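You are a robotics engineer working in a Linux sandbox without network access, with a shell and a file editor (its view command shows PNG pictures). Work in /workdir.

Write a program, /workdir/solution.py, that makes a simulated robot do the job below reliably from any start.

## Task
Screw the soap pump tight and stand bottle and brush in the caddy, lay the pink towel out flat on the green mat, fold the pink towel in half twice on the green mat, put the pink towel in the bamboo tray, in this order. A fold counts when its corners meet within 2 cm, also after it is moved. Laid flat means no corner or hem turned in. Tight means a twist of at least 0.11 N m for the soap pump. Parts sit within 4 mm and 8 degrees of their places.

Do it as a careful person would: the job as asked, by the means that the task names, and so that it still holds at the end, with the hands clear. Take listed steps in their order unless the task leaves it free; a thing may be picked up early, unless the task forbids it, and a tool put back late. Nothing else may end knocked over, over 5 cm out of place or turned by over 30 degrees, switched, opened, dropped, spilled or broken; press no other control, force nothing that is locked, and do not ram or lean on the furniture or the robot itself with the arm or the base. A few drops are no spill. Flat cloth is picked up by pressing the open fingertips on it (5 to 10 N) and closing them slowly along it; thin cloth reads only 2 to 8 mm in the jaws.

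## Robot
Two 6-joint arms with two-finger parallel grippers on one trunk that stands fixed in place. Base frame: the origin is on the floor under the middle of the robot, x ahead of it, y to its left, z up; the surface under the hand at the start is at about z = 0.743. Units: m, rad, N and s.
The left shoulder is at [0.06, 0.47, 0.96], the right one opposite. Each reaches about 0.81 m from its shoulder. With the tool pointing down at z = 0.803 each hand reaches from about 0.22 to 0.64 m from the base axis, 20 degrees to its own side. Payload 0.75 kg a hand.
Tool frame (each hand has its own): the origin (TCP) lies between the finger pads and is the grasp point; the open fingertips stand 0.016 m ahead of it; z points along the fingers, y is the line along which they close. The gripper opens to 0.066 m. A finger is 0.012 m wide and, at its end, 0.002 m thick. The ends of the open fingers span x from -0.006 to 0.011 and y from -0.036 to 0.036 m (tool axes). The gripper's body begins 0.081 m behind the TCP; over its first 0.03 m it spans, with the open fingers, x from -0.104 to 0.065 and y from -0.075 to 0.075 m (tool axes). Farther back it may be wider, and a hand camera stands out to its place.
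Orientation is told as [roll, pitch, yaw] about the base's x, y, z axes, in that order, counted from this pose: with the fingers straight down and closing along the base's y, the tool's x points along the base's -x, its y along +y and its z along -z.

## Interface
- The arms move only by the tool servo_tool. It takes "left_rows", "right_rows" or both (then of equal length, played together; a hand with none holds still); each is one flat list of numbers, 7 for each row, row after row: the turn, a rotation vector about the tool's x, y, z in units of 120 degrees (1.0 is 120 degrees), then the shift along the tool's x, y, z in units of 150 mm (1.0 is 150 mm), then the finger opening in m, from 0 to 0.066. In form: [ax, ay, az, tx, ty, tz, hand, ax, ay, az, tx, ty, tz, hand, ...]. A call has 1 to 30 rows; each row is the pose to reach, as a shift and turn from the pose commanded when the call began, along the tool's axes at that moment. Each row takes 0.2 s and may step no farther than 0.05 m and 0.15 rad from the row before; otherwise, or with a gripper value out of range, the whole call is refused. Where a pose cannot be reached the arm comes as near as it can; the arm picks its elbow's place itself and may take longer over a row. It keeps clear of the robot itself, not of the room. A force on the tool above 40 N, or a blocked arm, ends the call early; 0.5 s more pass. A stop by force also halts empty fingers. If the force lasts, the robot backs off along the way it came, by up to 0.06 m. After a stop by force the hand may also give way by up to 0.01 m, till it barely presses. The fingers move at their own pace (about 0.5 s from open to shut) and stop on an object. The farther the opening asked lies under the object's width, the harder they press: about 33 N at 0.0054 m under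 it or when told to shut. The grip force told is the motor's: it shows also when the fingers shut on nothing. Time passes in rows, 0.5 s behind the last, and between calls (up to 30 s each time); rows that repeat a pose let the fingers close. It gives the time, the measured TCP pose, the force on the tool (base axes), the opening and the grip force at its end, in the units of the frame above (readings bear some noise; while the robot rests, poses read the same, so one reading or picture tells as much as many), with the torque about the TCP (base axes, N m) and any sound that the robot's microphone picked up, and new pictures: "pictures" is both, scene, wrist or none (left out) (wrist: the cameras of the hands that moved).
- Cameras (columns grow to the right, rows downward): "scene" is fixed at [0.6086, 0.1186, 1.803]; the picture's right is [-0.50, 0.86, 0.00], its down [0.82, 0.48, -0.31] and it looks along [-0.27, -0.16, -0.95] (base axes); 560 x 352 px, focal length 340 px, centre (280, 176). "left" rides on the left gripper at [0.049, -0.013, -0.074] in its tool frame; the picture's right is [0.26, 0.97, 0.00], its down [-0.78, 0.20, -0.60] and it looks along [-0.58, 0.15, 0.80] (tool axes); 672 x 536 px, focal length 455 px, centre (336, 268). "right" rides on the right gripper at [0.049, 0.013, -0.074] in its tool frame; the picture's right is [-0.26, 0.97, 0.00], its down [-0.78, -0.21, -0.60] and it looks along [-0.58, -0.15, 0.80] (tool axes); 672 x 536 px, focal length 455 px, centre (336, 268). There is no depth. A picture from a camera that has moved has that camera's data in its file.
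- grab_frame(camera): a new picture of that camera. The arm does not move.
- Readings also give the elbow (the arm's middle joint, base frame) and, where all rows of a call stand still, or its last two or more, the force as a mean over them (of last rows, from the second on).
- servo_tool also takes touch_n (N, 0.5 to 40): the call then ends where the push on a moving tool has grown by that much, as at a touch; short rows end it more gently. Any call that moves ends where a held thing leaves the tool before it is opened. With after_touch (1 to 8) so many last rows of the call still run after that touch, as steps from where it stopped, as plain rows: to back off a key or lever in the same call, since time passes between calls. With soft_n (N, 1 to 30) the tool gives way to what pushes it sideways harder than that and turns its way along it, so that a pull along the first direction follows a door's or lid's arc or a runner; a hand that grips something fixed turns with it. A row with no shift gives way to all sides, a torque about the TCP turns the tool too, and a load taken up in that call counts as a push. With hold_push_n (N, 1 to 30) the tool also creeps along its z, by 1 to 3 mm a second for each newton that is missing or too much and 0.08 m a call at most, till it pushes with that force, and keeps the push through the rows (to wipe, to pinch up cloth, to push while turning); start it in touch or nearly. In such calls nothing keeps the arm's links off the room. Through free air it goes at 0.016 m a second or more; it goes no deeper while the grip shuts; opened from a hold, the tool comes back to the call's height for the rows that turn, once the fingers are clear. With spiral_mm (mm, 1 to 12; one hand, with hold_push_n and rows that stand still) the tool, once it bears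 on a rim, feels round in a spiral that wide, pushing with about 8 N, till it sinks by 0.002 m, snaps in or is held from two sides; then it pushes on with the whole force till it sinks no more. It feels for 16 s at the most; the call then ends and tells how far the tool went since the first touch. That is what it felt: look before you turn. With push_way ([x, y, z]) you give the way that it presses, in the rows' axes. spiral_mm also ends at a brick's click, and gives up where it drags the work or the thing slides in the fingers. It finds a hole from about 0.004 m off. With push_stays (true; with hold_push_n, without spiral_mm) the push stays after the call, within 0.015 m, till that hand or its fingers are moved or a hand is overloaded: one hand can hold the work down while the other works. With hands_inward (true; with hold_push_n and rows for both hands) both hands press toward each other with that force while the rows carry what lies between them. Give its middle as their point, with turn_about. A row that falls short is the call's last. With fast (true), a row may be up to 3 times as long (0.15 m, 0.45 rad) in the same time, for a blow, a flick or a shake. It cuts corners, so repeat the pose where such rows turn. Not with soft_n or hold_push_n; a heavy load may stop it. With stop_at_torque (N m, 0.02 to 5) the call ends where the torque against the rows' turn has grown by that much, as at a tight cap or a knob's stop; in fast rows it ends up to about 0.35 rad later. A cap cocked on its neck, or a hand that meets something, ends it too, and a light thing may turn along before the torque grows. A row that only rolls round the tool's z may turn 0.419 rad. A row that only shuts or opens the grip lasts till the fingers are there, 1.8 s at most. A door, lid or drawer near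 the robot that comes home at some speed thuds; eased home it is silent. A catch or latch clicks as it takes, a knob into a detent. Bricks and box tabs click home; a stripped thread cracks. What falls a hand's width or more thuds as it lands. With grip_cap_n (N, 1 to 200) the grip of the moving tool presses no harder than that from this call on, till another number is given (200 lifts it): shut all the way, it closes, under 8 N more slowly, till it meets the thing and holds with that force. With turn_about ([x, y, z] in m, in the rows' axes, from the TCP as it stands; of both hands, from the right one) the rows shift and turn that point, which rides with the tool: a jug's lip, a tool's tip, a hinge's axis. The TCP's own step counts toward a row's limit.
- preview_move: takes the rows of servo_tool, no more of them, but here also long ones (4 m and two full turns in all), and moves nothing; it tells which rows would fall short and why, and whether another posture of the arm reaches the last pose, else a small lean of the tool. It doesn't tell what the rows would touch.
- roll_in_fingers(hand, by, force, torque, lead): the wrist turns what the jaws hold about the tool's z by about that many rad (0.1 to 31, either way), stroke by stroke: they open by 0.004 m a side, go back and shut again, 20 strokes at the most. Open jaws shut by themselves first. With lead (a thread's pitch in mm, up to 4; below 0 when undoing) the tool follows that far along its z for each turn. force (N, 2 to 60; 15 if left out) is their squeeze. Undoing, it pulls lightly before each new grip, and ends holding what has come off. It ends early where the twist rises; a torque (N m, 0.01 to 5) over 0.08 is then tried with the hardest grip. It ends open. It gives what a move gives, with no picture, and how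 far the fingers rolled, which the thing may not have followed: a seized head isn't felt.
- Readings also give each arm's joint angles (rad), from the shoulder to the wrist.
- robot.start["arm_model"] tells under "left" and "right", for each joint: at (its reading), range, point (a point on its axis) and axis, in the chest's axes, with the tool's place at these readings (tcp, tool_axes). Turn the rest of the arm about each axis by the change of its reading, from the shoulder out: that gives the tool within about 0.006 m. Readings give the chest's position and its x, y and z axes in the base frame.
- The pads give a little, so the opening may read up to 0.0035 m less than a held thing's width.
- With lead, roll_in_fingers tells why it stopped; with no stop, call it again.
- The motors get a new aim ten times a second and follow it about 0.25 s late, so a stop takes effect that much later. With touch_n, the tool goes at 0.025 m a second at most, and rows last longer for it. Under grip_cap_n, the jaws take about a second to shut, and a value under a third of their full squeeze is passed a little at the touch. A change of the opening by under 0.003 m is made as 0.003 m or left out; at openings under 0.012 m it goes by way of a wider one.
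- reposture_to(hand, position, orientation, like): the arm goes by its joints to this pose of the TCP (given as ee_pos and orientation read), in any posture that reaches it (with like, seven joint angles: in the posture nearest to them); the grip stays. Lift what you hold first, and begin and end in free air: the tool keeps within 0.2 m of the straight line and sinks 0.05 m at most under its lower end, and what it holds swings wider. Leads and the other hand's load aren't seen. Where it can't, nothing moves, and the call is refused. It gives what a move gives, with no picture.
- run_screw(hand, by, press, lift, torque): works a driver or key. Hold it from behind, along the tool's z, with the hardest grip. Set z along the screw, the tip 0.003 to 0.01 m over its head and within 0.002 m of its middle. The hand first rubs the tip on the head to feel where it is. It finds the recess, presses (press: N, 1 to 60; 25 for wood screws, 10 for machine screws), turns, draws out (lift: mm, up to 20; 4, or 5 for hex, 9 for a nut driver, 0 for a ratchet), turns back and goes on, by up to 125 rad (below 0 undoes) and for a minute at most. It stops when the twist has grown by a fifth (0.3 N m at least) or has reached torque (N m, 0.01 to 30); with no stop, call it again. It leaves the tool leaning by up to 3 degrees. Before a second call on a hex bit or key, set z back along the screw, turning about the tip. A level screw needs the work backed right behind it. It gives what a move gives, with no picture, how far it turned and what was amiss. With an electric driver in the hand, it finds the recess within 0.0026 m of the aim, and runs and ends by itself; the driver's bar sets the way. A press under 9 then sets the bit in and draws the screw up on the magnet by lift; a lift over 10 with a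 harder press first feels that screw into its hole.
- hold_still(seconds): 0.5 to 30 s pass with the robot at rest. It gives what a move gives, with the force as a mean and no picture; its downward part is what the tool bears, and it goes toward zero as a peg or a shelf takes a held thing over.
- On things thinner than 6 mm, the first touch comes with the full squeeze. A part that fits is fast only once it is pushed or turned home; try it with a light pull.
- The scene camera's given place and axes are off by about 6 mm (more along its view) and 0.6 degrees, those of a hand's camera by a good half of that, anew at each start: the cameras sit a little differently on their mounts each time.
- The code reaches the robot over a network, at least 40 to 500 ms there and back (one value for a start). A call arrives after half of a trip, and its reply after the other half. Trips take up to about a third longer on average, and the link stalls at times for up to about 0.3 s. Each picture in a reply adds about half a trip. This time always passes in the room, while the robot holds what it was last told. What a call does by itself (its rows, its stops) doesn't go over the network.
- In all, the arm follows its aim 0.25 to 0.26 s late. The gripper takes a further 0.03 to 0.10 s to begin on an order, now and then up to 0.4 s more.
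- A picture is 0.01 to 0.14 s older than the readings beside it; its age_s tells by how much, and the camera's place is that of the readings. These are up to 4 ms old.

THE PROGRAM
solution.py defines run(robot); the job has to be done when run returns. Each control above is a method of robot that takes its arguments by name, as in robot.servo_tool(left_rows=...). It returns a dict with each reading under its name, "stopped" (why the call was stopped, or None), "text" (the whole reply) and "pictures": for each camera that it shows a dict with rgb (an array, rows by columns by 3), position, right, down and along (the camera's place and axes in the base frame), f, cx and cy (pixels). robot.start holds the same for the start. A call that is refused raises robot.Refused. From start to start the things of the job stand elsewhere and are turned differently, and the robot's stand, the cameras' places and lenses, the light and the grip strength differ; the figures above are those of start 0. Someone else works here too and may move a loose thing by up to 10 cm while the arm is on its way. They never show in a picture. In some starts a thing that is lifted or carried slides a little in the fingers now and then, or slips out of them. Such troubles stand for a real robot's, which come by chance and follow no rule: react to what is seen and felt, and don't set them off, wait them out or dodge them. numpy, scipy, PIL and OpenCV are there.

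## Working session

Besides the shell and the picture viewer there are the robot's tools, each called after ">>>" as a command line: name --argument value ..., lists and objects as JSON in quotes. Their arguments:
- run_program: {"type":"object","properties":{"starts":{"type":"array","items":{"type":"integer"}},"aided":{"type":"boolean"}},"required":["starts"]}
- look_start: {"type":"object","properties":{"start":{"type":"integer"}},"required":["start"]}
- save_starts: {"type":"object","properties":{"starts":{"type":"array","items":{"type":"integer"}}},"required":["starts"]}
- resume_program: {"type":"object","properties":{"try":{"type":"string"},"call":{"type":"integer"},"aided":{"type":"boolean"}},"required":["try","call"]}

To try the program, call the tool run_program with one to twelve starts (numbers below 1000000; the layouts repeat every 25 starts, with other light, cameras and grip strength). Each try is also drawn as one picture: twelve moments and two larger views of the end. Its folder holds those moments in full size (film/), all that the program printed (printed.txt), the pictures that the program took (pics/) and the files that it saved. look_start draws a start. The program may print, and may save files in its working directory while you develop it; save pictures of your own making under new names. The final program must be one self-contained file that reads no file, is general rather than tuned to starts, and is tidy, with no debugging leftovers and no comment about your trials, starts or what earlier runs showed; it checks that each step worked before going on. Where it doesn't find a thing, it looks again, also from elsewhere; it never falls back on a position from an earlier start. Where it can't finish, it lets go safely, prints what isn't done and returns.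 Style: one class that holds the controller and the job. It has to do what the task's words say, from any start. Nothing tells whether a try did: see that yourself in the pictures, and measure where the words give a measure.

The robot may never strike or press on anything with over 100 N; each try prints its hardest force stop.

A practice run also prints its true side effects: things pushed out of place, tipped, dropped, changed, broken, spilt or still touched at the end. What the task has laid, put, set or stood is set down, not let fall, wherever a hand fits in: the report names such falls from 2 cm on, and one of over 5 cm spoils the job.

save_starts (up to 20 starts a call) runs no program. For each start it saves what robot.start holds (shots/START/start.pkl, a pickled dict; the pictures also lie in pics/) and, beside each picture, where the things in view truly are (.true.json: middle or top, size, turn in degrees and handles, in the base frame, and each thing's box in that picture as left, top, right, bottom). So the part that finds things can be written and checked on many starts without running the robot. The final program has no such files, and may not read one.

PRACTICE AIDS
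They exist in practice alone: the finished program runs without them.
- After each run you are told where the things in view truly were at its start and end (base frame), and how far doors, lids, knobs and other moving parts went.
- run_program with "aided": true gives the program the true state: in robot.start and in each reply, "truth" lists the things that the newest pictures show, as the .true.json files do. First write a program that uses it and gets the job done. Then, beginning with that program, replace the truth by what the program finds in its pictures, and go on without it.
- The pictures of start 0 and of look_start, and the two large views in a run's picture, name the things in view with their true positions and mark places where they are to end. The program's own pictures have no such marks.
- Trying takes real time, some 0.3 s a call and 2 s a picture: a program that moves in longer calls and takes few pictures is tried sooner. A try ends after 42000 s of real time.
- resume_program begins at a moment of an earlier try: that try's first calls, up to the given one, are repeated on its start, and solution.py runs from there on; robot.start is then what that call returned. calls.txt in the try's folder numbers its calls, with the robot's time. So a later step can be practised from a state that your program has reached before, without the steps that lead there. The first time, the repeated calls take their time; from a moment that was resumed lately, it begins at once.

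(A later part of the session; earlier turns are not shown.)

```bash
cd /workdir/dev; ls; cat src/p_towel.py
```

```text
__pycache__
base.py
build.sh
cal
cal_poses.pkl
calib.py
cs
design.py
devbase.py
ed.py
exp
final.py
fing.py
gen_cal.py
kin.py
lib.py
m1.png
m2.png
mock.py
mont.py
old_towel.py
old_towel5.py
old_towel6.py
pk.py
src
strip.py
t1.py
t2.py
t3.py
t4.py
t5.py

    # ------------------------------------------------------------ holding cloth

    def fingertip(self, hand):
        position, axes = self.goal(hand)
        return position + axes @ FINGERTIP

    def spin(self, hand):
        """How far the hand is rolled against the plane of its arm."""
        arm = self.arm[hand]
        return -arm.goal[5] * arm.links.sense[5] - arm.goal[3] * arm.links.sense[3] * np.cos(arm.goal[4])

    def unleaned(self, hand):
        """The tool's axes as they are turned now, but with the fingers straight down."""
        axes = self.goal(hand)[1]
        return turn(turn_between(axes[:, 2], -UP)) @ axes

    def reaching(self, hand, tip, axes):
        """These tool axes, swung outward just enough for the fingertips to reach a point."""
        hinge = level(self.outward(hand, tip) - np.pi / 2)
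        for lean in np.radians(np.arange(0, 120, 3)):
            leaned = turn(lean * hinge) @ axes
            if self.within_reach(hand, tip - leaned @ FINGERTIP, leaned):
                return leaned
        raise RuntimeError(f"the {hand} hand cannot reach {np.round(tip, 3)}")

    def pinch_axes(self, hand, tip, closing, freedom=0.0, roll=0.0, margin=0.016):
        """A tool that closes about along a heading; roll lowers the finger that lies toward that heading."""
        out = self.outward(hand, tip)
        options = sorted(((lean, off, flip) for lean in np.radians(np.arange(-20, 53, 4)) for flip in (0, np.pi)
                          for off in np.linspace(-freedom, freedom, 7 if freedom else 1)),
                         key=lambda option: abs(option[0]) + 0.7 * abs(option[1]) + 0.1 * option[2])
        for margin, roll in ((margin, roll), (margin / 2, roll), (0.003, roll), (0.003, roll / 2), (0.0, 0.0)):
            for lean, off, flip in options:
                yaw = out + wrap(closing + off - np.pi / 2 - out, np.pi)
                axes = turn(roll * level(closing + off + np.pi / 2)) @ tool_axes(yaw + flip, lean, yaw)
                if abs(wrap(yaw + flip - out)) < 2.2 and all(
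                        self.has_room(tip + 0.012 * UP + shift * level(closing) - axes @ FINGERTIP, axes, 0.0, None, margin, hand)
                        for shift in (-0.012, 0.012)):
                    return axes
        raise RuntimeError(f"the {hand} hand cannot reach {np.round(tip, 3)}")

    def trace(self, tips, axes=None, step=0.03, **options):
        """Leads the fingertips of one or both hands through lists of points, in step with each other."""
        legs = {hand: [] for hand in tips}
        for hand, points in tips.items():
            joints = self.arm[hand].goal
            for point, frame in zip(points, axes[hand] if axes else [self.unleaned(hand)] * len(points)):
                frame = self.reaching(hand, point, frame)
                leg = np.array([joints] + self.line(hand, point - frame @ FINGERTIP, frame, step / 3, joints))
                legs[hand].append(leg)
                joints = leg[-1]
        counts = [round(max(max(1, (len(leg) - 1) * max(1 / 3, np.abs(np.diff(leg, axis=0)).max() / 0.28)) for leg in both))
                  for both in zip(*legs.values())]
        return self.follow({hand: [row for leg, count in zip(legs[hand], counts) for row in resampled(leg, count)]
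                            for hand in tips}, **options)

    def carry_cloth(self, tips, axes=None, step=0.04):
        stopped = self.trace(tips, axes, step)
        if not all(self.holds_cloth(hand) for hand in tips):
            raise RuntimeError("the towel slipped from the fingers")
        if stopped:
            raise RuntimeError("the towel could not be moved")

    def come_over(self, grips):
        """Brings open hands through free air to above their grips."""
        paths = {}
        for hand, grip in grips.items():
            top = at_height(grip.middles[0], SAFE_Z)
            frame = self.reaching(hand, top, grip.axes)
            paths[hand] = self.arc(hand, self.posture(hand, top - frame @ FINGERTIP, frame))
        self.follow(paths, dict.fromkeys(grips, OPEN))
        for hand in grips:
            if not self.arm[hand].sure:
                self.resync(hand)

    def rise(self, *hands):
        self.trace({hand: [at_height(self.fingertip(hand), max(SAFE_Z, self.fingertip(hand)[2]))] for hand in hands},
                   {hand: [self.goal(hand)[1]] for hand in hands}, 0.045)

    def turn_down(self, tips):
        """Brings hands that may hold the towel to points, the fingers down, by the shortest way of the joints."""
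        ends = {}
        for hand, tip in tips.items():
            axes = self.reaching(hand, tip, self.unleaned(hand))
            ends[hand] = self.posture(hand, tip - axes @ FINGERTIP, axes)
        count = max(len(self.arc(hand, end)) for hand, end in ends.items())
        return self.follow({hand: resampled(np.array([self.arm[hand].goal, end]), count) for hand, end in ends.items()})

    def slide_fingers(self, middles, opening, **options):
        """Moves the fingers steadily to an opening while their middle goes through points, one for each row."""
        paths, openings = {}, {}
        for hand, points in middles.items():
            arm, axes = self.arm[hand], self.reaching(hand, points[-1], self.goal(hand)[1])
            paths[hand] = [self.line(hand, point - axes @ FINGERTIP, axes)[-1] for point in [*points, points[-1], points[-1]]]
            openings[hand] = np.r_[np.linspace(arm.opening, opening, len(points) + 1)[1:], opening, opening]
        return self.follow(paths, openings, free=False, **options)

    def press(self, tips, axes, firm):
        """Lowers the fingertips toward points until they press on something.

        Returns how much higher they have to aim to keep a share of that pressure."""
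        give = {hand: PRESS * np.clip((norm((tip - self.arm[hand].links.shoulder)[:2]) / 0.52) ** 2, 0.65, 1.2)
                for hand, tip in tips.items()}
        rise = {hand: -give[hand] for hand in tips}
        for _ in range(4):
            stopped = self.trace({hand: [tip + rise[hand] * UP] for hand, tip in tips.items()},
                                 {hand: [frame] for hand, frame in axes.items()}, 0.008, free=False)
            if stopped:
                return {hand: self.fingertip(hand)[2] - tip[2] - firm * give[hand] for hand, tip in tips.items()}
            errors = {hand: self.pose(hand)[0][2] - self.goal(hand)[0][2] - give[hand] for hand in tips}
            self.say("press", mm(list(errors.values())), "rise", mm(list(rise.values())), [mm(self.pose(hand)[0] - self.goal(hand)[0]).tolist() for hand in tips])
            rise = {hand: rise[hand] + errors[hand] for hand in tips}
            if all(errors[hand] > -0.35 * give[hand] for hand in tips):
                break
        return {hand: rise[hand] + (1 - firm) * give[hand] for hand in tips}

    def shut(self, hands, rows):
        """Closes the fingers steadily while the arms stand still."""
        tracks = {hand: np.c_[np.tile(self.arm[hand].command, (rows + 3, 1)),
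                              np.r_[np.linspace(self.arm[hand].opening, 0, rows + 1), 0, 0]] for hand in hands}
        for hand in hands:
            self.arm[hand].opening = 0.0
        self.play(tracks, grip_cap_n=200)

    def pinch(self, grips):
        """Presses the open fingertips on the cloth, closes them along it, and lifts them a little."""
        axes = {hand: grip.axes for hand, grip in grips.items()}
        span = max(grip.span for grip in grips.values())
        self.trace({hand: grip.middles[0] + np.outer([0.04, 0.015], UP) for hand, grip in grips.items()},
                   {hand: [axes[hand]] * 2 for hand in grips}, openings=dict.fromkeys(grips, span))
        rise = self.press({hand: grip.middles[0] for hand, grip in grips.items()}, axes, max(grip.firm for grip in grips.values()))
        sweeps = any(len(grip.middles) > 2 for grip in grips.values())
        stopped = self.slide_fingers({hand: grip.middles[1:] + rise[hand] * UP for hand, grip in grips.items()},
                                     0.0 if sweeps else span, grip_cap_n=200)
        if stopped or not sweeps:
            self.shut(grips, 3 if sweeps else 9)
        self.say("drift", [mm(placed(self.pose(h), FINGERTIP) - g.middles[-1]).tolist() for h, g in grips.items()]); self.mark("shut")
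        self.trace({hand: [self.fingertip(hand) + grip.lift] for hand, grip in grips.items()},
                   {hand: [axes[hand]] for hand in grips}, 0.015, free=False)
        for hand in grips:
            if not self.arm[hand].sure:
                self.resync(hand)
        self.say("width", [float(mm(self.width(hand))) for hand in grips]); self.mark("lifted")
        return all(self.holds_cloth(hand) for hand in grips)

    def top_grip(self, hand, point, closing, freedom, layers):
        """A grip in which both fingers gather the cloth between them."""
        axes = self.pinch_axes(hand, at_height(point, MAT_Z), closing, freedom)
        point = at_height(point, MAT_Z + layers * LAYER + 0.005 * abs(axes[2, 0]))
        return SimpleNamespace(middles=np.array([point, point]), axes=axes, span=0.054, lift=0.03 * UP, firm=1.0)

    def edge_grip(self, hand, edge, outward, span=0.058, roll=0.06, layer=1, freedom=0.0):
        """A grip in which one finger rests on a layer of the cloth while the other sweeps its edge up against it."""
        edge, height = at_height(edge, MAT_Z), layer * LAYER - 0.0005
        axes = self.pinch_axes(hand, edge - 0.035 * outward, heading(outward), freedom, roll)
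        across = axes[:, 1] * np.sign(axes[:, 1] @ outward)
        inner = at_height(edge + 0.009 * unit(at_height(across, 0)) - span * across, MAT_Z + 0.005 * abs(axes[2, 0]))
        middles = [inner + opening / 2 * across + max(height, -opening * across[2]) * UP for opening in np.linspace(span, 0, 11)]
        return SimpleNamespace(middles=np.array(middles), axes=axes, span=span, lift=0.03 * (UP - outward), firm=1.0)

    def holds_cloth(self, hand):
        return 0.0001 < self.width(hand) < 0.03

    def lay_down(self, ends, way, drop, axes=None):
        """Lifts the held cloth, which hangs down by a drop, and lays it down behind the hands as they go one way to their ends."""
        axes = axes or {hand: self.unleaned(hand) for hand in ends}
        starts = {hand: at_height(end - (drop + 0.055) * way, MAT_Z + drop + 0.02) for hand, end in ends.items()}
        self.carry_cloth({hand: [at_height(self.fingertip(hand), start[2] + 0.03), start + 0.035 * UP, start]
                          for hand, start in starts.items()}, {hand: [self.unleaned(hand), axes[hand], axes[hand]] for hand in ends})
        self.tw()
        self.carry_cloth({hand: [starts[hand] + 0.07 * way - 0.04 * UP, end - 0.03 * way + 0.02 * UP, end]
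                          for hand, end in ends.items()}, {hand: [axes[hand]] * 3 for hand in ends}, 0.025)
        self.tw()

    def release_cloth(self, ways, opening, stroke=0.0):
        """Opens the hands so that the finger on one side moves away and the other follows by a stroke, and lifts them."""
        across = {hand: at_height(self.goal(hand)[1][:, 1], 0) for hand in ways}
        shifts = np.linspace(0, opening / 2 + stroke, 6)[1:, None]
        self.slide_fingers({hand: self.fingertip(hand) + shifts * np.sign(across[hand] @ way) * across[hand]
                            for hand, way in ways.items()}, opening)
        self.rise(*ways)

    def viewpoint(self, hand, target, distance, slant, bearing=None):
        """The tool's pose from which its camera looks at a target, as steeply as the arm allows."""
        camera = self.arm[hand].camera
        bearing = self.outward(hand, target) if bearing is None else bearing
        for slant in np.arange(slant, 1.7, 0.05):
            ahead, axes = tool_axes(bearing, slant)[:, 2], tool_axes(bearing, slant - 0.62)
            axes = turn(turn_between(axes @ camera.axes[:, 2], ahead)) @ axes
            position = target - distance * ahead - axes @ camera.position
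            if self.within_reach(hand, position, axes):
                return position, axes
        raise RuntimeError(f"the {hand} hand cannot look at {np.round(target, 3)}")

    def watch(self, hand, target, distance, slant=0.4, bearing=None):
        self.travel(hand, *self.viewpoint(hand, target, distance, slant, bearing), OPEN)
        return self.look(hand)

    def inspect(self, spots):
        """For each hand, a picture of its spot from straight above."""
        self.follow({hand: self.arc(hand, self.posture(hand, *self.viewpoint(hand, at_height(spot, MAT_Z), 0.3, 0.0, 0.0)))
                     for hand, spot in spots.items()}, dict.fromkeys(spots, OPEN))
        return {hand: self.look(hand) for hand in spots}

    def on_mat(self, x, y, z=0.0):
        return at_height(self.mat, MAT_Z) + about_z(self.mat[2]) @ [x, y, z]

    def survey(self, layers=1):
        """The towel as the scene camera shows it with the arms out of the way."""
        self.park(*HANDS)
        sheet = sheet_of(cloth_map([self.look("scene")], MAT_Z + LAYER * (layers + 1) / 4)[0])
        self.say("sheet", mm(sheet.middle), mm(sheet.size), "area %.3f" % (sheet.area / TOWEL.prod()), np.round([corner_angle(sheet, c) for c in sheet.corners], 2), [has_open_edge(sheet, s) for s in (-1, 1)], lies_flat(sheet)); self.tw()
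        return sheet

    # ------------------------------------------------------------ spreading the towel

    def grab_heap(self, sheet):
        """Takes a heap by the tip that sticks out most, a folded towel by its open corner. Returns the hand that holds it."""
        middle, folded = sheet.points.mean(0), sheet.area > 0.85 * sheet.size.prod()
        hand = "left" if middle[1] > 0.05 else "right"
        for attempt in range(4):
            cloth = cloth_map([self.watch(hand, middle, 0.42)], MAT_Z + 0.008)[0]
            if attempt == 0 and folded:
                tip, inward = cloth_tip(cloth, level(np.radians(-45 if middle[1] < self.mat[1] - 0.28 else -135)))
                place = tip + 0.042 * inward, heading(inward) + np.pi / 2, 0.6, min(TOWEL.prod() / sheet.area, 4)
            elif attempt == 0:
                points = GRID[cloth]
                far = points[np.argmax(norm(points - points.mean(0)))]
                tip, inward = cloth_tip(cloth, unit(far - points.mean(0)), far)
                place = tip + 0.028 * inward, heading(inward) + np.pi / 2, 0.6, 1
            else:
                depth = cv2.distanceTransform(cloth.astype(np.uint8), cv2.DIST_L2, 5) * CELL
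                points = GRID[depth > min(0.01 + 0.015 * attempt + 0.035 * folded, 0.8 * depth.max())]
                point = points[np.argmin(norm(points - [0.4, 0.2 * SIDE[hand], 0]))]
< truncated lines 267-318 >
....holds_cloth(taker):
                raise RuntimeError("the towel slipped from the fingers")
            if length > enough and self.holds_cloth(holder):
                return span
            self.set_fingers(holder, OPEN)
            holder, span = taker, 0.487
        raise RuntimeError("the towel's corners were not found")

    def lay_out(self, side, span, height, drop, axes=None):
        """Lays the towel on the mat by the corners of a long edge, which ends on the near (-1) or far (1) side."""
        ahead = np.clip(0.4 - self.mat[0], -0.02, 0.02) + side * (drop - TOWEL[0] / 2)
        self.lay_down({hand: self.on_mat(ahead, SIDE[hand] * span / 2 - 0.019, height) for hand in HANDS},
                      side * level(self.mat[2]), drop, axes)
        self.release_cloth({hand: np.array([side, 0.5 * SIDE[hand], 0]) for hand in HANDS}, 0.04, 0.02)
        self.laid_by = side

    def shake_out(self, sheet):
        """Finds opposite corners, lays the towel down by them, and changes one for a corner of a long edge."""
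        span, middle = self.take_diagonal(sheet), self.mat[1] - 0.03
        self.lay_down({hand: np.array([0.51, middle + SIDE[hand] * span / 2, MAT_Z + 0.02]) for hand in HANDS}, level(0), 0.25)
        hand, tip = top_flap(self.look("scene"), middle)
        self.release_cloth({hand: level(SIDE[hand] * np.pi / 2)}, 0.05)
        for _ in range(3):
            view = self.watch(hand, at_height(tip, MAT_Z), 0.33)
            tip, inward = cloth_tip(cloth_map([view], MAT_Z + 0.005)[0], level(SIDE[hand] * np.radians(160)), tip)
            self.say("flap", hand, mm(tip), inward)
            if self.pinch({hand: self.edge_grip(hand, tip + 0.006 * inward, -inward, 0.054, freedom=0.6)}):
                return self.lay_out(-1, 0.39, 0.016, 0.278)
        raise RuntimeError("the towel's corner could not be picked up")

    def lift_edge(self, sheet, side):
        """Takes the near (-1) or far (1) long edge by its two corners. Returns the way along it."""
        along = unit(sheet.corners[side, 1] - sheet.corners[side, -1])
        outward = side * np.cross(along, UP)
        grips = {hand: self.edge_grip(hand, sheet.corners[side, SIDE[hand]] - SIDE[hand] * INSET * along, outward)
                 for hand in HANDS}
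        self.come_over(grips)
        if not self.pinch(grips):
            self.trace({hand: [grip.middles[-1] + 0.008 * UP] for hand, grip in grips.items()})
            self.release_cloth(dict.fromkeys(HANDS, outward), 0.04, 0.03)
            raise RuntimeError("the towel's corners could not be picked up")
        self.tw()
        return along

    def lay_again(self, sheet, side):
        """Lifts the towel by the two free corners of a long edge, so that whatever is turned in falls open."""
        along = self.lift_edge(sheet, side)
        span = min(norm(self.fingertip("left") - self.fingertip("right")) + 0.02, TOWEL[1] + 0.008 - 2 * INSET)
        swing = about_z(self.mat[2] + np.pi / 2 - heading(along))
        self.lay_out(side, span, 0.012, 0.255, {hand: swing @ self.unleaned(hand) for hand in HANDS})

    def spread_towel(self):
        """Returns the towel once it lies flat on the mat."""
        side, lifts_left = 1, 0
        for _ in range(10):
            sheet = self.survey()
            if lies_flat(sheet) and np.all(np.abs(sheet.points - self.on_mat(0, 0))[:, :2] < MAT_HALF + 0.004):
                return sheet
            sides = [one for one in (side, -side) if has_open_edge(sheet, one)]
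            if sides and lifts_left:
                self.lay_again(sheet, sides[0])
                side, lifts_left = -sides[0], lifts_left - 1
            else:
                self.shake_out(sheet)
                side, lifts_left = 1, 4
        raise RuntimeError("the towel does not come to lie flat")

    def drop_towel(self):
        """After a step has failed: lowers what the hands still hold onto the mat, and lets go."""
        holding = [hand for hand in HANDS if self.arm[hand].opening == 0]
        for hand in HANDS:
            if hand not in holding:
                self.set_fingers(hand, OPEN)
                self.rise(hand)
                self.park(hand)
        if holding:
            spots = {hand: self.on_mat(0, SIDE[hand] * (0.03 + 0.05 * len(holding))) for hand in holding}
            self.rise(*holding)
            self.turn_down({hand: spot + 0.3 * UP for hand, spot in spots.items()})
            self.trace({hand: [spot + 0.05 * UP] for hand, spot in spots.items()})
            self.release_cloth({hand: SIDE[hand] * level(np.pi / 2) for hand in holding}, OPEN)

    # ------------------------------------------------------------ folding the towel

    def inspect_fold(self, bases, ways, layers):
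        """Looks down on the corners of a fold, whose lowest layer is expected at these places.

        Returns for each the corner of the top layer, that of all layers together, and their gap both ways."""
        corners = {}
        for hand, view in self.inspect(bases).items():
            base = at_height(bases[hand], MAT_Z + 0.75 * layers * LAYER)
            top, outer = stack_corner(view, base - 0.005 * ways[hand].sum(0), ways[hand])
            seen, known = ways[hand] @ (outer - top), ways[hand] @ (base - top)
            gap = np.where(seen > layers * LAYER / 2, seen, np.minimum(known, seen))
            self.say("gap", hand, view.n, [mm(v).tolist() for v in (top, outer, base, seen, known, norm(gap))]); self.mark("check")
            corners[hand] = SimpleNamespace(top=top, outer=outer, gap=gap)
        return corners

    def fold_long(self, sheet):
        """Carries the far corners over onto the near ones, which are drawn along a little. Returns their places.

        The upper layer ends a little short on the left, since the second fold lays it on the inside."""
        first = self.lift_edge(sheet, 1)
        along = unit(sheet.corners[-1, 1] - sheet.corners[-1, -1])
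        across, paths = np.cross(along, UP), {}
        middle = (sheet.corners[-1, 1] + sheet.corners[-1, -1]) / 2 + (0.011 if self.laid_by > 0 else 0.002) * across
        for hand in HANDS:
            start = self.fingertip(hand)
            end = middle + (SIDE[hand] * (0.2145 - INSET) - 0.0055) * along + (0.0415 + 0.003 * SIDE[hand]) * across
            paths[hand] = [at_height(start + share * (end - start), MAT_Z + height)
                           for share, height in ((0.3, 0.085), (0.55, 0.095), (0.8, 0.06), (0.95, 0.028), (1, 0.018))]
        swing = about_z(heading(along) - heading(first))
        self.carry_cloth(paths, {hand: [swing @ self.unleaned(hand)] * 5 for hand in HANDS}, 0.02)
        self.release_cloth(dict.fromkeys(HANDS, -across), 0.05)
        corners = self.inspect_fold({hand: middle + SIDE[hand] * TOWEL[1] / 2 * along for hand in HANDS},
                                    {hand: np.array([-across, SIDE[hand] * along]) for hand in HANDS}, 2)
        if any(abs(corner.gap[0]) > 0.015 or norm(corner.gap) > 0.021 for corner in corners.values()):
            raise RuntimeError("the corners of the first fold do not meet")
        return {hand: corner.outer for hand, corner in corners.items()}

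    def fold_across(self, corners):
        """Carries the left end of the doubled towel over onto its right end. Returns the place of its four corners."""
        along = unit(corners["left"] - corners["right"])
        across = np.cross(along, UP)
        grips = {"left": self.edge_grip("left", corners["left"] + 0.055 * across - 0.002 * along, along, roll=0.17, layer=2)}
        self.park("right")
        self.come_over(grips)
        if not self.pinch(grips):
            raise RuntimeError("the towel could not be picked up")
        axes = self.unleaned("left")
        apex = np.array([self.fingertip("left")[0], 0.235, MAT_Z + 0.22])
        self.carry_cloth({"left": [at_height(self.fingertip("left"), MAT_Z + 0.14), apex, apex - 0.06 * along - 0.02 * UP]},
                         {"left": [axes] * 3}, 0.025)
        base = sheet_of(cloth_map([self.look("scene")], MAT_Z + LAYER)[0] & (GRID[..., 1] < 0.06))
        ways, axes = -base.axes.T[[1, 0]], about_z(heading(base.axes[:, 1]) - heading(along)) @ axes
        corner = base.corners[-1, -1] + 0.003 * ways.sum(0)
        self.say("base", mm(corner), mm(base.size)); self.mark("apex")
        end = at_height(corner - np.array([0.043, 0.057]) @ ways, MAT_Z + 0.028)
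        self.carry_cloth({"left": [end - 0.03 * ways[0] + 0.025 * UP, end, end]}, {"left": [axes] * 3}, 0.02)
        self.follow({"left": [self.arm["left"].goal]})
        self.release_cloth({"left": ways[0]}, self.width("left") + 0.03, 0.027)
        self.park("left")
        corner = self.inspect_fold({"right": corner}, {"right": ways}, 4)["right"]
        if norm(corner.gap) > 0.018:
            raise RuntimeError(f"the corners of the folded towel lie {1000 * norm(corner.gap):.0f} mm apart")
        return corner.outer

    # ------------------------------------------------------------ putting the towel away

    def find_tray(self):
        """The middle of the tray's floor, and its axes with x pointing away from the robot."""
        if not (self.notice(self.look("scene"), TRAY)
                or self.notice(self.watch("right", self.on_mat(0, -0.39), 0.45, 0.1, 0.0), TRAY)):
            raise RuntimeError("the bamboo tray was not found")
        origin, frame = self.things[TRAY.name]
        return origin + 0.006 * UP, about_z(wrap(heading(frame[:, 0]), np.pi))

    def take_stack(self, sheet, corner):
        """Sets the fingers on the mat on both sides of the four corners, slides them up to the hems, and gathers them."""
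        inward = unit(sheet.axes[:, 0] + sheet.axes[:, 1])
        middles = at_height(corner, MAT_Z) + np.outer([0.02, self.depth], inward)
        axes = self.pinch_axes("right", middles[1], heading(inward) + np.pi / 2, margin=0.008)
        grip = SimpleNamespace(middles=middles + 0.005 * abs(axes[2, 0]) * UP, axes=axes, span=OPEN,
                               lift=0.025 * (UP + 0.3 * inward), firm=0.4)
        self.say("corner", mm(corner), mm(grip.middles[-1]), axes[:, 2]); self.mark("before")
        self.come_over({"right": grip})
        if not self.pinch({"right": grip}):
            raise RuntimeError("the folded towel could not be picked up")
        beyond_fingers = pink_mask(self.look("right"))[:int(project(self.arm["right"].camera, FINGERTIP)[1])]
        self.say("beyond", beyond_fingers.sum())
        if beyond_fingers.sum() > 20000:
            raise RuntimeError("the lowest layer of the towel stayed on the mat")
        return grip

    def stow(self, corner):
        """Lifts the folded towel by its four corners and lays it in the tray, the open end away from the robot."""
        sheet = self.survey(4)
        if sheet.area > 0.31 * TOWEL.prod():
            raise RuntimeError("the towel's layers do not lie on each other")
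        floor, frame = self.find_tray()
        grip = self.take_stack(sheet, corner)
        here, swing = at_height(grip.middles[-1], MAT_Z), frame @ about_z(np.pi / 2) @ sheet.axes.T
        pull, drop = unit(here - sheet.middle), 0.135 + norm(here - sheet.middle)
        pitched = turn(0.45 * np.cross(pull, UP)) @ grip.axes
        self.carry_cloth({"right": [here - 0.04 * pull + 0.14 * UP, here - 0.06 * pull + (drop + 0.04) * UP]},
                         {"right": [pitched] * 2}, 0.025)
        self.mark("hanging")
        middle = floor + frame @ [-0.01, 0.003, 0]
        end = middle + swing @ (grip.middles[-1] - sheet.middle)
        path = [at_height(end, floor[2] + height) - back * swing @ pull
                for back, height in ((drop, drop + 0.04), (drop - 0.005, drop - 0.005), (0.1, 0.105), (0.03, 0.035))]
        self.carry_cloth({"right": path + [end + 0.006 * UP]}, {"right": [swing @ pitched] * 3 + [swing @ grip.axes] * 2}, 0.025)
        self.mark("over")
        self.slide_fingers({"right": [end + 0.004 * UP] * 5}, 0.058)
        self.rise("right")
        self.check_stowed(middle + swing @ (corner - sheet.middle), floor, frame)

    def check_stowed(self, corner, floor, frame):
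        """Makes sure that the corners still meet and that all of the towel lies within the tray's rim."""
        view, ways = self.inspect({"right": corner})["right"], np.array([frame[:, 0], -frame[:, 1]])
        top, outer = stack_corner(view, corner - 0.005 * ways.sum(0), ways)
        self.say("gap tray", view.n, [mm(v).tolist() for v in (top, outer, corner, ways @ (outer - top), norm(outer - top))]); self.mark("moved")
        self.say("creases", creased_share(view, top, ways))
        if norm(outer - top) > 0.0165 or creased_share(view, top, ways) > 0.045:
            raise RuntimeError("the layers of the folded towel have shifted")
        sheet = self.survey(4)
        if self.notice(self.look("scene"), TRAY, track=True):
            floor, frame = self.things[TRAY.name]
        reach = np.percentile(np.abs((sheet.points - floor) @ frame)[:, :2], 99.5, axis=0)
        self.say("reach", mm(reach))
        if np.any(sheet.size > TOWEL[::-1] / 2 + 0.035) or np.any(reach > TRAY_HALF + 0.008):
            raise RuntimeError("the towel does not lie folded within the tray")

    def put_towel_away(self):
        self.steps_done = 3
        sheet = self.spread_towel()
        self.steps_done = 4
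        self.note_flat()  #dev
        corner = self.fold_across(self.fold_long(sheet))
        self.steps_done = 5
        self.stow(corner)
        self.steps_done = 6

    # ------------------------------------------------------------ the whole job

    def persist(self, recover, step, *arguments, attempts=4):
        """Does a step. Where it fails, gets the hands free and begins the step anew."""
        for attempt in range(1, attempts + 1):
            self.retrying = attempt > 1
            try:
                return step(*arguments)
            except Exception as failure:
                self.trouble(failure)  #dev
                print(f"Attempt {attempt} to {STEPS[self.steps_done]} failed: {failure}.")
                try:
                    recover()
                except Exception:
                    self.stand_down()
        raise RuntimeError(f"{attempts} attempts have failed")

    def stand_down(self):
        """Opens both hands, and takes them up and out of the way."""
        self.cargo = None
        for hand in HANDS:
            with suppress(Exception):
                self.set_fingers(hand, OPEN)
                self.rise(hand)
                self.park(hand)

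    def work(self):
        try:
            self.persist(self.stand_down, self.calibrate, attempts=2)
            self.fill_caddy()
            self.persist(self.drop_towel, self.put_towel_away, attempts=10)
            print("The job is done.")
        except Exception as failure:
            self.stand_down()
            print(f"Stopped: {failure}. Not done: {'; '.join(STEPS[self.steps_done:])}.")
```

```bash
cd /workdir; for d in runs/030_*; do echo $d: $(ls $d | tr '\n' ' ') $(ls $d/v 2>/dev/null| wc -l); done; ls runs/029_start400; df -h /workdir | tail -1; du -sh runs; ls -la /tmp/tl* 
```

```text
runs/030_start512: v 0
runs/030_start513: v 0
runs/030_start514: v 0
runs/030_start515: v 0
runs/030_start516: v 0
runs/030_start517: v 0
runs/030_start518: v 0
runs/030_start519: v 0
runs/030_start520: v 0
runs/030_start521: v 0
runs/030_start522: v 0
runs/030_start523: v 0
v
/dev/vda        252G  6.3G   75G   8% /
4.7G	runs
```

```bash
cd /workdir/dev; sed -n 262,322p src/p_towel.py; cat src/c_cloth.py
```

```text
            view = self.look(taker)
            tip = meeting_point([first, plumb, lowest_ray(view)], [1, 0.01, 3])
            aim = hanging_middle(view, tip, axes[:, 2], bite) + 0.004 * axes[:, 2] - PAD_X * axes[:, 0]
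            self.say("tip", mm(tip), mm(aim - tip)); self.tw()
            path = self.line(taker, aim - 0.015 * UP, step=0.025)
            self.follow({taker: path + path[-1:] + self.line(taker, aim + bite * UP, step=0.014, start=path[-1])})
            self.set_fingers(taker, 0.0, 4, grip_cap_n=200)
            self.say("length", int(1000 * norm(tip - plumb[0])), "width", mm(self.width(taker))); self.tw()
            if self.width(taker) > 0.001:
                return norm(tip - plumb[0])
            self.move(taker, tip - 0.13 * axes[:, 2], opening=OPEN)
        raise RuntimeError("the towel's corner could not be taken")

    def take_diagonal(self, sheet):
        """Passes the towel from hand to hand until they hold opposite corners. Returns the span that makes it taut."""
        holder, span = self.grab_heap(sheet), 0.465
        for enough, bite in ((0.49, 0.024), (0.455, 0.024), (0.45, 0.024), (1.0, 0.06), (1.0, 0.024), (0.45, 0.024), (0.43, 0.024)):
            taker, side = HANDS[holder == "left"], SIDE[holder]
            length = self.take_lowest_corner(holder, taker, bite)
            if length > 0.37:
                self.carry_cloth({holder: [self.fingertip(holder) + [0, 0.04 * side, -0.09]]})
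            else:
                self.carry_cloth({holder: [self.fingertip(taker) + length * np.array([0, 0.65 * side, 0.5])]})
                self.set_fingers(holder, OPEN)
            stopped = self.turn_down({hand: np.array([0.36, 0.15 * SIDE[hand], 1.1]) for hand in HANDS})
            if stopped or not self.holds_cloth(taker):
                raise RuntimeError("the towel slipped from the fingers")
            if length > enough and self.holds_cloth(holder):
                return span
            self.set_fingers(holder, OPEN)
            holder, span = taker, 0.487
        raise RuntimeError("the towel's corners were not found")

    def lay_out(self, side, span, height, drop, axes=None):
        """Lays the towel on the mat by the corners of a long edge, which ends on the near (-1) or far (1) side."""
        ahead = np.clip(0.4 - self.mat[0], -0.02, 0.02) + side * (drop - TOWEL[0] / 2)
        self.lay_down({hand: self.on_mat(ahead, SIDE[hand] * span / 2 - 0.019, height) for hand in HANDS},
                      side * level(self.mat[2]), drop, axes)
        self.release_cloth({hand: np.array([side, 0.5 * SIDE[hand], 0]) for hand in HANDS}, 0.04, 0.02)
        self.laid_by = side

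    def shake_out(self, sheet):
        """Finds opposite corners, lays the towel down by them, and changes one for a corner of a long edge."""
        span, middle = self.take_diagonal(sheet), self.mat[1] - 0.03
        self.lay_down({hand: np.array([0.51, middle + SIDE[hand] * span / 2, MAT_Z + 0.02]) for hand in HANDS}, level(0), 0.25)
        hand, tip = top_flap(self.look("scene"), middle)
        self.release_cloth({hand: level(SIDE[hand] * np.pi / 2)}, 0.05)
        for _ in range(3):
            view = self.watch(hand, at_height(tip, MAT_Z), 0.33)
            tip, inward = cloth_tip(cloth_map([view], MAT_Z + 0.005)[0], level(SIDE[hand] * np.radians(160)), tip)
            self.say("flap", hand, mm(tip), inward)
            if self.pinch({hand: self.edge_grip(hand, tip + 0.006 * inward, -inward, 0.054, freedom=0.6)}):
                return self.lay_out(-1, 0.39, 0.016, 0.278)
        raise RuntimeError("the towel's corner could not be picked up")

    def lift_edge(self, sheet, side):
        """Takes the near (-1) or far (1) long edge by its two corners. Returns the way along it."""
        along = unit(sheet.corners[side, 1] - sheet.corners[side, -1])
        outward = side * np.cross(along, UP)
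        grips = {hand: self.edge_grip(hand, sheet.corners[side, SIDE[hand]] - SIDE[hand] * INSET * along, outward)
                 for hand in HANDS}

# ---------------------------------------------------------------- the towel in pictures

def finger_mask(view):
    """The part of a hand camera's picture that its own fingers hide."""
    mask = np.zeros(view.rgb.shape[:2], np.uint8)
    if view.name != "scene":
        for edges in finger_edges(view.opening).reshape(2, 3, 2, 3):
            ends = project(view.mount, edges)
            far = ends[:, 0] + 2000 * unit(ends[:, 1] - ends[:, 0])
            cv2.fillConvexPoly(mask, cv2.convexHull(np.int32([ends[0, 0], ends[2, 0], far[0], far[2]])), 1)
    return cv2.dilate(mask, np.ones((13, 13), np.uint8)) > 0


def pink_mask(view):
    bright, red, blue = colours(view.rgb, view.white)
    pink = (red > 0.12) & (red + blue > 0.14) & (blue > -0.12) & (bright * np.expm1(red) > 0.05)
    return (opened(pink, 3) > 0) & ~finger_mask(view)


def cloth_map(views, z):
    """Two maps of the table: where the towel is, and where it surely is not. Later views overrule earlier ones."""
    cloth, bare = np.zeros((2,) + GRID.shape[:2], bool)
    for view in views:
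        pixels = project(view, GRID + z * UP)
        pink = pink_mask(view)
        bright = colours(view.rgb, view.white)[0]
        clear = ((green_mask(view.rgb) > 0) | (bright > 0.5)) & ~finger_mask(view)
        known = cv2.morphologyEx((clear | pink).astype(np.uint8), cv2.MORPH_CLOSE, np.ones((7, 7), np.uint8))
        known = within(pink, pixels) & (sample(known.astype(np.float32), pixels) > 0.99)
        pink = sample(pink.astype(np.float32), pixels) > 0.5
        cloth, bare = np.where(known, pink, cloth), np.where(known, ~pink, bare)
    parts = blobs(cloth, 150)
    if not parts:
        raise RuntimeError("the towel is not in view")
    return binary_fill_holes(parts[0]), bare


def cloth_tip(cloth, direction, near=None):
    """The point of the cloth that lies farthest in a direction, and the way from it into the cloth."""
    points = GRID[cloth]
    if near is not None:
        points = points[norm(points[:, :2] - near[:2]) < 0.06]
    if len(points) < 50:
        raise RuntimeError("the towel's corner is not in view")
    for _ in range(2):
        tip = points[np.argsort(points @ direction)[-3:]].mean(0)
        direction = unit(tip - points[norm(points - tip) < 0.035].mean(0))
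        points = points[norm(points - tip) < 0.05]
    return tip, -direction


def edge_strength(view, start, direction, z):
    """How clearly an edge runs across the cloth from a point, about in a direction."""
    image = np.log(cv2.GaussianBlur(view.rgb.sum(2, dtype=np.float32), (0, 0), 0.6) + 10)
    inside = cv2.erode(pink_mask(view).astype(np.uint8), np.ones((5, 5), np.uint8)).astype(np.float32)
    best = 0.0
    for angle in heading(direction) + np.radians(np.arange(-14, 15)):
        pixels = project(view, at_height(start, z) + np.arange(0.015, 0.06, 0.002)[:, None, None] * level(angle)
                         + np.arange(-0.008, 0.0081, 0.002)[:, None] * level(angle + np.pi / 2))
        bends = np.diff(sample(image, pixels), 2) * sample(inside, pixels).min(1, keepdims=True)
        best = max(best, np.abs(np.median(bends, 0)).max())
    return best


def top_flap(view, middle):
    """Of a towel laid down by two opposite corners: the side on which the upper flap's tip lies, and that tip.

    The upper flap's edge runs on across the lower one from the notch between the two tips."""
    cloth = cloth_map([view], MAT_Z + LAYER)[0]
    tips = {hand: cloth_tip(cloth & (SIDE[hand] * (GRID[..., 1] - middle) > 0), level(np.pi - 0.35 * SIDE[hand]))[0]
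            for hand in HANDS}
    rim = GRID[tuple(np.int32(outline(cloth)).T[::-1])]
    span = tips["left"] - tips["right"]
    share, depth = (rim - tips["right"]) @ span / (span @ span), (rim - tips["right"]) @ np.cross(unit(span), UP)
    notch = rim[np.argmax(np.where((share > 0.2) & (share < 0.8) & (depth < 0.11), depth, -1))]
    hand = max(HANDS, key=lambda hand: edge_strength(view, notch, notch - tips[hand], MAT_Z + LAYER))
    return hand, tips[hand]


def sheet_of(cloth):
    """The smallest rectangle round the cloth: its pose and size, and the cloth's own corners in it."""
    points = GRID[cloth] + MAT_Z * UP
    axes = about_z(wrap(np.radians(cv2.minAreaRect(np.float32(points[:, :2]))[2]), np.pi / 2))
    local = points @ axes
    low, high = np.percentile(local, [0.5, 99.5], axis=0)
    corners = {(i, k): points[np.argsort(local @ [i, k, 0])[-3:]].mean(0) for i in (-1, 1) for k in (-1, 1)}
    return SimpleNamespace(middle=axes @ (low + high) / 2, axes=axes, size=(high - low)[:2] / 0.99 + CELL,
                           corners=corners, points=points, area=len(points) * CELL ** 2)


def corner_angle(sheet, corner):
    """The angle between the cloth's two edges at a corner."""
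    distance = norm(sheet.points - sheet.corners[corner])
    return np.sum((distance > 0.04) & (distance < 0.08)) * CELL ** 2 / ((0.08 ** 2 - 0.04 ** 2) / 2)


def has_open_edge(sheet, side):
    """Whether a whole long edge with two free corners lies within reach on the near (-1) or far (1) side."""
    length = norm(sheet.corners[side, 1] - sheet.corners[side, -1])
    return (sheet.area > 0.58 * TOWEL.prod() and abs(length - TOWEL[1] + 0.015) < 0.035
            and all(1.25 < corner_angle(sheet, (side, k)) < 2.0 and sheet.corners[side, k][0] > 0.22 for k in (-1, 1)))


def lies_flat(sheet):
    """Whether the cloth shows the towel's full size, with four sharp corners."""
    gaps = [norm(corner - sheet.middle - sheet.axes @ [i * TOWEL[0] / 2, k * TOWEL[1] / 2, 0])
            for (i, k), corner in sheet.corners.items()]
    return sheet.area > 0.975 * TOWEL.prod() and max(gaps) < 0.016


def stack_corner(view, guess, ways):
    """Near a guess, between hems that face two ways: the corner of the top layer, and that of all layers together.

    Seen from the top layer outward, its hem is the first place where the picture darkens sharply."""
    steps = np.arange(-0.08, 0.06, 0.0005)
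    pixels = project(view, guess + steps[:, None, None] * ways[0] + steps[:, None] * ways[1])
    shade = np.log(sample(view.rgb.sum(2, dtype=np.float32), pixels) + 10)
    bare = sample(pink_mask(view).astype(np.float32), pixels) < 0.5
    if bare[40:70, 40:70].mean() > 0.3 or bare[-30:, -30:].mean() < 0.7:
        raise RuntimeError("the towel's corner is not where it should be")
    hems = []
    for shade, bare in ((shade.T, bare.T), (shade, bare)):
        fall = np.maximum(-gaussian_filter(shade, (3, 1.3), order=(0, 1)), 0)
        sharp = fall - (np.roll(fall, 5, 1) + np.roll(fall, -5, 1)) / 2 > 0.016
        last = np.argmax(bare & (steps > -0.05), 1)
        hems.append(steps[[np.minimum(np.argmax((sharp | bare) & (steps > -0.05), 1) + 2, last), last]])
    corners = np.full((2, 2), -0.025)
    for k in (0, 1) * 3:
        along = steps - corners[0, 1 - k]
        for layer, band in enumerate((np.abs(along + 0.015) < 0.01, np.abs(along + 0.024) < 0.012)):
            places, reach = hems[k][layer, band], along[band]
            half = len(places) // 2
            slant = np.median((places[-half:] - places[:half]) / (reach[-half:] - reach[:half]))
            corners[layer, k] = np.clip(np.median(places - np.clip(slant, -0.2, 0.2) * reach), -0.04, 0.055)
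    return guess + corners[0] @ ways, guess + corners.max(0) @ ways


def creased_share(view, corner, ways):
    """How much of the top of the folded towel, inward from a corner, shows a hem or a sharp crease."""
    steps = np.arange(0.02, 0.1, 0.001)
    pixels = project(view, corner - steps[:, None, None] * ways[0] - steps[:, None] * ways[1])
    shade = np.log(sample(view.rgb.sum(2, dtype=np.float32), pixels) + 10)
    hidden = (sample(finger_mask(view).astype(np.float32), pixels) > 0) | ~within(view.rgb, pixels)
    return np.mean((gaussian_gradient_magnitude(shade, 1) > 0.02) & ~binary_dilation(hidden, iterations=4))


def lowest_ray(view):
    """The line of sight to the lowest point of the hanging towel."""
    parts = blobs(pink_mask(view), 500)
    if not parts:
        raise RuntimeError("the towel slipped from the fingers")
    ray = unit(rays(view, outline(parts[0])))
    return view.position, unit(ray[np.argsort(ray[:, 2])[:8]].mean(0))


def hanging_middle(view, tip, way, height):
    """The hanging towel's tip, shifted across a way of approach toward the middle of the cloth within a height over it."""
    ray = rays(view, np.argwhere(pink_mask(view))[::7, ::-1])
    offsets = view.position + ray * ((tip - view.position) @ way / (ray @ way))[:, None] - tip
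    across = np.cross(way, UP)
    aside = np.r_[0, offsets[(offsets[:, 2] < height) & (norm(offsets) < 0.07)] @ across]
    return tip + np.clip(aside.mean(), -0.016, 0.016) * across


def meeting_point(lines, weights):
    """The point nearest to several lines, each given as (origin, direction)."""
    across = [weight * (np.eye(3) - np.outer(way, way)) for (_, way), weight in zip(lines, weights)]
    return np.linalg.solve(sum(across), sum(matrix @ origin for matrix, (origin, _) in zip(across, lines)))
```

```bash
cd /workdir; for d in runs/02[5-9]_*; do echo $d: $(ls $d | tr '\n' ' ') $(ls $d/v 2>/dev/null| wc -l); done; du -sh runs/* | sort -h | tail -5; ls /tmp | head -100
```

```text
runs/025_start100: calls.txt film.png flat1.pkl fold1_1.pkl fold2_1.pkl lags.pkl log.txt printed.txt solution.py v views.pkl 124
runs/025_start101: calls.txt film.png flat0.pkl flat1.pkl fold1_0.pkl fold1_1.pkl fold2_0.pkl fold2_1.pkl lags.pkl log.txt printed.txt solution.py v views.pkl 194
runs/025_start102: calls.txt film.png flat0.pkl fold1_0.pkl fold2_0.pkl lags.pkl log.txt printed.txt solution.py v views.pkl 178
runs/025_start103: calls.txt film.png flat1.pkl fold1_1.pkl fold2_1.pkl lags.pkl log.txt printed.txt solution.py v views.pkl 142
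runs/025_start104: calls.txt film.png flat0.pkl fold1_0.pkl fold2_0.pkl lags.pkl log.txt printed.txt solution.py v views.pkl 153
runs/025_start105: calls.txt film.png flat0.pkl fold1_0.pkl fold2_0.pkl lags.pkl log.txt printed.txt solution.py v views.pkl 134
runs/025_start119: cal_0.2915_-0.1018_337.1.pkl calls.txt film.png flat1.pkl fold1_1.pkl fold2_1.pkl lags.pkl log.txt printed.txt solution.py v views.pkl 166
runs/025_start120: cal_0.3300_-0.1151_319.4.pkl calls.txt film.png flat0.pkl fold1_0.pkl fold2_0.pkl lags.pkl log.txt printed.txt solution.py v views.pkl 175
runs/025_start121: cal_0.3241_-0.1094_377.1.pkl calls.txt film.png flat0.pkl flat1.pkl fold1_0.pkl fold1_1.pkl fold2_0.pkl fold2_1.pkl lags.pkl log.txt printed.txt solution.py v views.pkl 184
runs/025_start122: cal_0.4056_-0.0869_289.7.pkl calls.txt film.png flat0.pkl fold1_0.pkl fold2_0.pkl lags.pkl log.txt printed.txt solution.py v views.pkl 173
runs/025_start123: cal_0.3181_-0.1417_398.2.pkl calls.txt film.png flat0.pkl fold1_0.pkl fold2_0.pkl lags.pkl log.txt printed.txt solution.py v views.pkl 161
runs/025_start124: cal_0.3259_-0.1581_292.3.pkl calls.txt film.png flat0.pkl flat1.pkl fold1_0.pkl fold1_1.pkl fold2_0.pkl fold2_1.pkl lags.pkl log.txt printed.txt solution.py v views.pkl 199
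runs/026_start124: calls.txt film.png fold2.pkl log.txt printed.txt solution.py v views.pkl 32
runs/027_start213: calls.txt film.png flat0.pkl fold1_0.pkl fold2_0.pkl log.txt on.pkl printed.txt solution.py tight.pkl v views.pkl 200
runs/027_start214: calls.txt film.png log.txt printed.txt solution.py v views.pkl 35
runs/027_start215: calls.txt film.png flat0.pkl flat2.pkl fold1_0.pkl fold1_2.pkl fold2_0.pkl fold2_2.pkl log.txt on.pkl printed.txt solution.py tight.pkl v views.pkl 203
runs/027_start216: calls.txt film.png flat0.pkl flat2.pkl fold1_0.pkl fold1_2.pkl fold2_0.pkl fold2_2.pkl log.txt on.pkl printed.txt solution.py tight.pkl v views.pkl 204
runs/027_start217: calls.txt film.png flat0.pkl fold1_0.pkl fold2_0.pkl log.txt on.pkl printed.txt solution.py tight.pkl v views.pkl 143
runs/027_start218: calls.txt film.png flat0.pkl fold1_0.pkl fold2_0.pkl log.txt on.pkl printed.txt solution.py tight.pkl v views.pkl 191
runs/027_start219: calls.txt film.png log.txt printed.txt solution.py v views.pkl 53
runs/027_start220: calls.txt film.png flat0.pkl flat1.pkl flat2.pkl fold1_0.pkl fold1_1.pkl fold1_2.pkl fold2_1.pkl fold2_2.pkl log.txt on.pkl printed.txt solution.py tight.pkl v views.pkl 255
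runs/027_start221: calls.txt film.png flat0.pkl fold1_0.pkl fold2_0.pkl log.txt on.pkl printed.txt solution.py tight.pkl v views.pkl 126
runs/027_start222: calls.txt film.png flat0.pkl flat1.pkl fold1_0.pkl fold1_1.pkl fold2_0.pkl fold2_1.pkl log.txt on.pkl printed.txt solution.py tight.pkl v views.pkl 191
runs/027_start223: calls.txt film.png flat0.pkl fold1_0.pkl fold2_0.pkl log.txt on.pkl printed.txt solution.py tight.pkl v views.pkl 126
runs/027_start224: calls.txt film.png flat0.pkl flat1.pkl fold1_0.pkl fold1_1.pkl fold2_0.pkl log.txt on.pkl printed.txt solution.py tight.pkl v views.pkl 201
runs/028_start312: cal_0.3630_-0.0991_438.4.pkl calls.txt film.png log.txt on.pkl printed.txt solution.py tight.pkl v views.pkl 66
runs/028_start313: cal_0.2606_-0.0756_436.1.pkl calls.txt film.png log.txt on.pkl printed.txt solution.py tight.pkl v views.pkl 82
runs/028_start314: cal_0.4384_-0.0813_325.1.pkl calls.txt film.png log.txt on.pkl printed.txt solution.py tight.pkl v views.pkl 85
runs/028_start315: cal_0.3156_-0.1097_300.8.pkl calls.txt film.png log.txt on.pkl printed.txt solution.py tight.pkl v views.pkl 64
runs/028_start316: cal_0.3123_-0.1565_361.0.pkl calls.txt film.png log.txt on.pkl printed.txt solution.py tight.pkl v views.pkl 65
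runs/028_start317: cal_0.3526_-0.0628_295.4.pkl calls.txt film.png log.txt on.pkl printed.txt solution.py tight.pkl v views.pkl 85
runs/028_start318: cal_0.3491_-0.0549_375.4.pkl calls.txt film.png log.txt on.pkl printed.txt solution.py tight.pkl v views.pkl 91
runs/028_start319: cal_0.3529_-0.1113_386.2.pkl calls.txt film.png log.txt on.pkl printed.txt solution.py tight.pkl v views.pkl 95
runs/028_start320: cal_0.2632_-0.1204_340.0.pkl calls.txt film.png log.txt on.pkl printed.txt solution.py tight.pkl v views.pkl 97
runs/028_start321: cal_0.3120_-0.0970_302.2.pkl calls.txt film.png log.txt on.pkl printed.txt solution.py tight.pkl v views.pkl 92
runs/028_start322: cal_0.3638_-0.0928_370.8.pkl calls.txt film.png log.txt on.pkl printed.txt solution.py tight.pkl v views.pkl 64
runs/028_start323: cal_0.3766_-0.1374_311.7.pkl calls.txt film.png log.txt on.pkl printed.txt solution.py v views.pkl 58
runs/029_start400: v 0
runs/029_start401: v 0
runs/029_start402: v 0
runs/029_start403: v 0
runs/029_start404: v 0
runs/029_start405: v 0
runs/029_start406: v 0
runs/029_start407: v 0
runs/029_start408: v 0
runs/029_start409: v 0
runs/029_start410: v 0
runs/029_start411: v 0
68M	runs/027_start215
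69M	runs/025_start121
71M	runs/025_start101
76M	runs/027_start224
90M	runs/027_start220
a.png
a.py
b.py
bash_jobs.1000
bash_tool_06564978-760a-4588-9d68-fb263083275f
c.py
e.py
e1.py
e2.py
e3.py
e4.py
f.py
f1.py
f2.py
f3.py
f4.py
fd.py
fl.py
ft.py
g.py
g1.py
g2.py
h.py
h1.py
h2.py
h3.py
hl.py
k1.py
k2.py
k3.py
k4.py
k5.py
line_io_timeout_responses
n1.py
n2.py
new_c.py
o0.txt
o1.txt
p1.py
p2.py
p3.py
p4.py
q1.py
q2.py
q3.py
r1.py
r2.py
rel.py
rel2.py
rel3.py
s.py
src_023
src_024
src_025
src_026
src_027
src_028
src_029
src_030
t.py
t2.py
t3.py
t4.py
t5.py
tr.py
tr2.py
v.py
```

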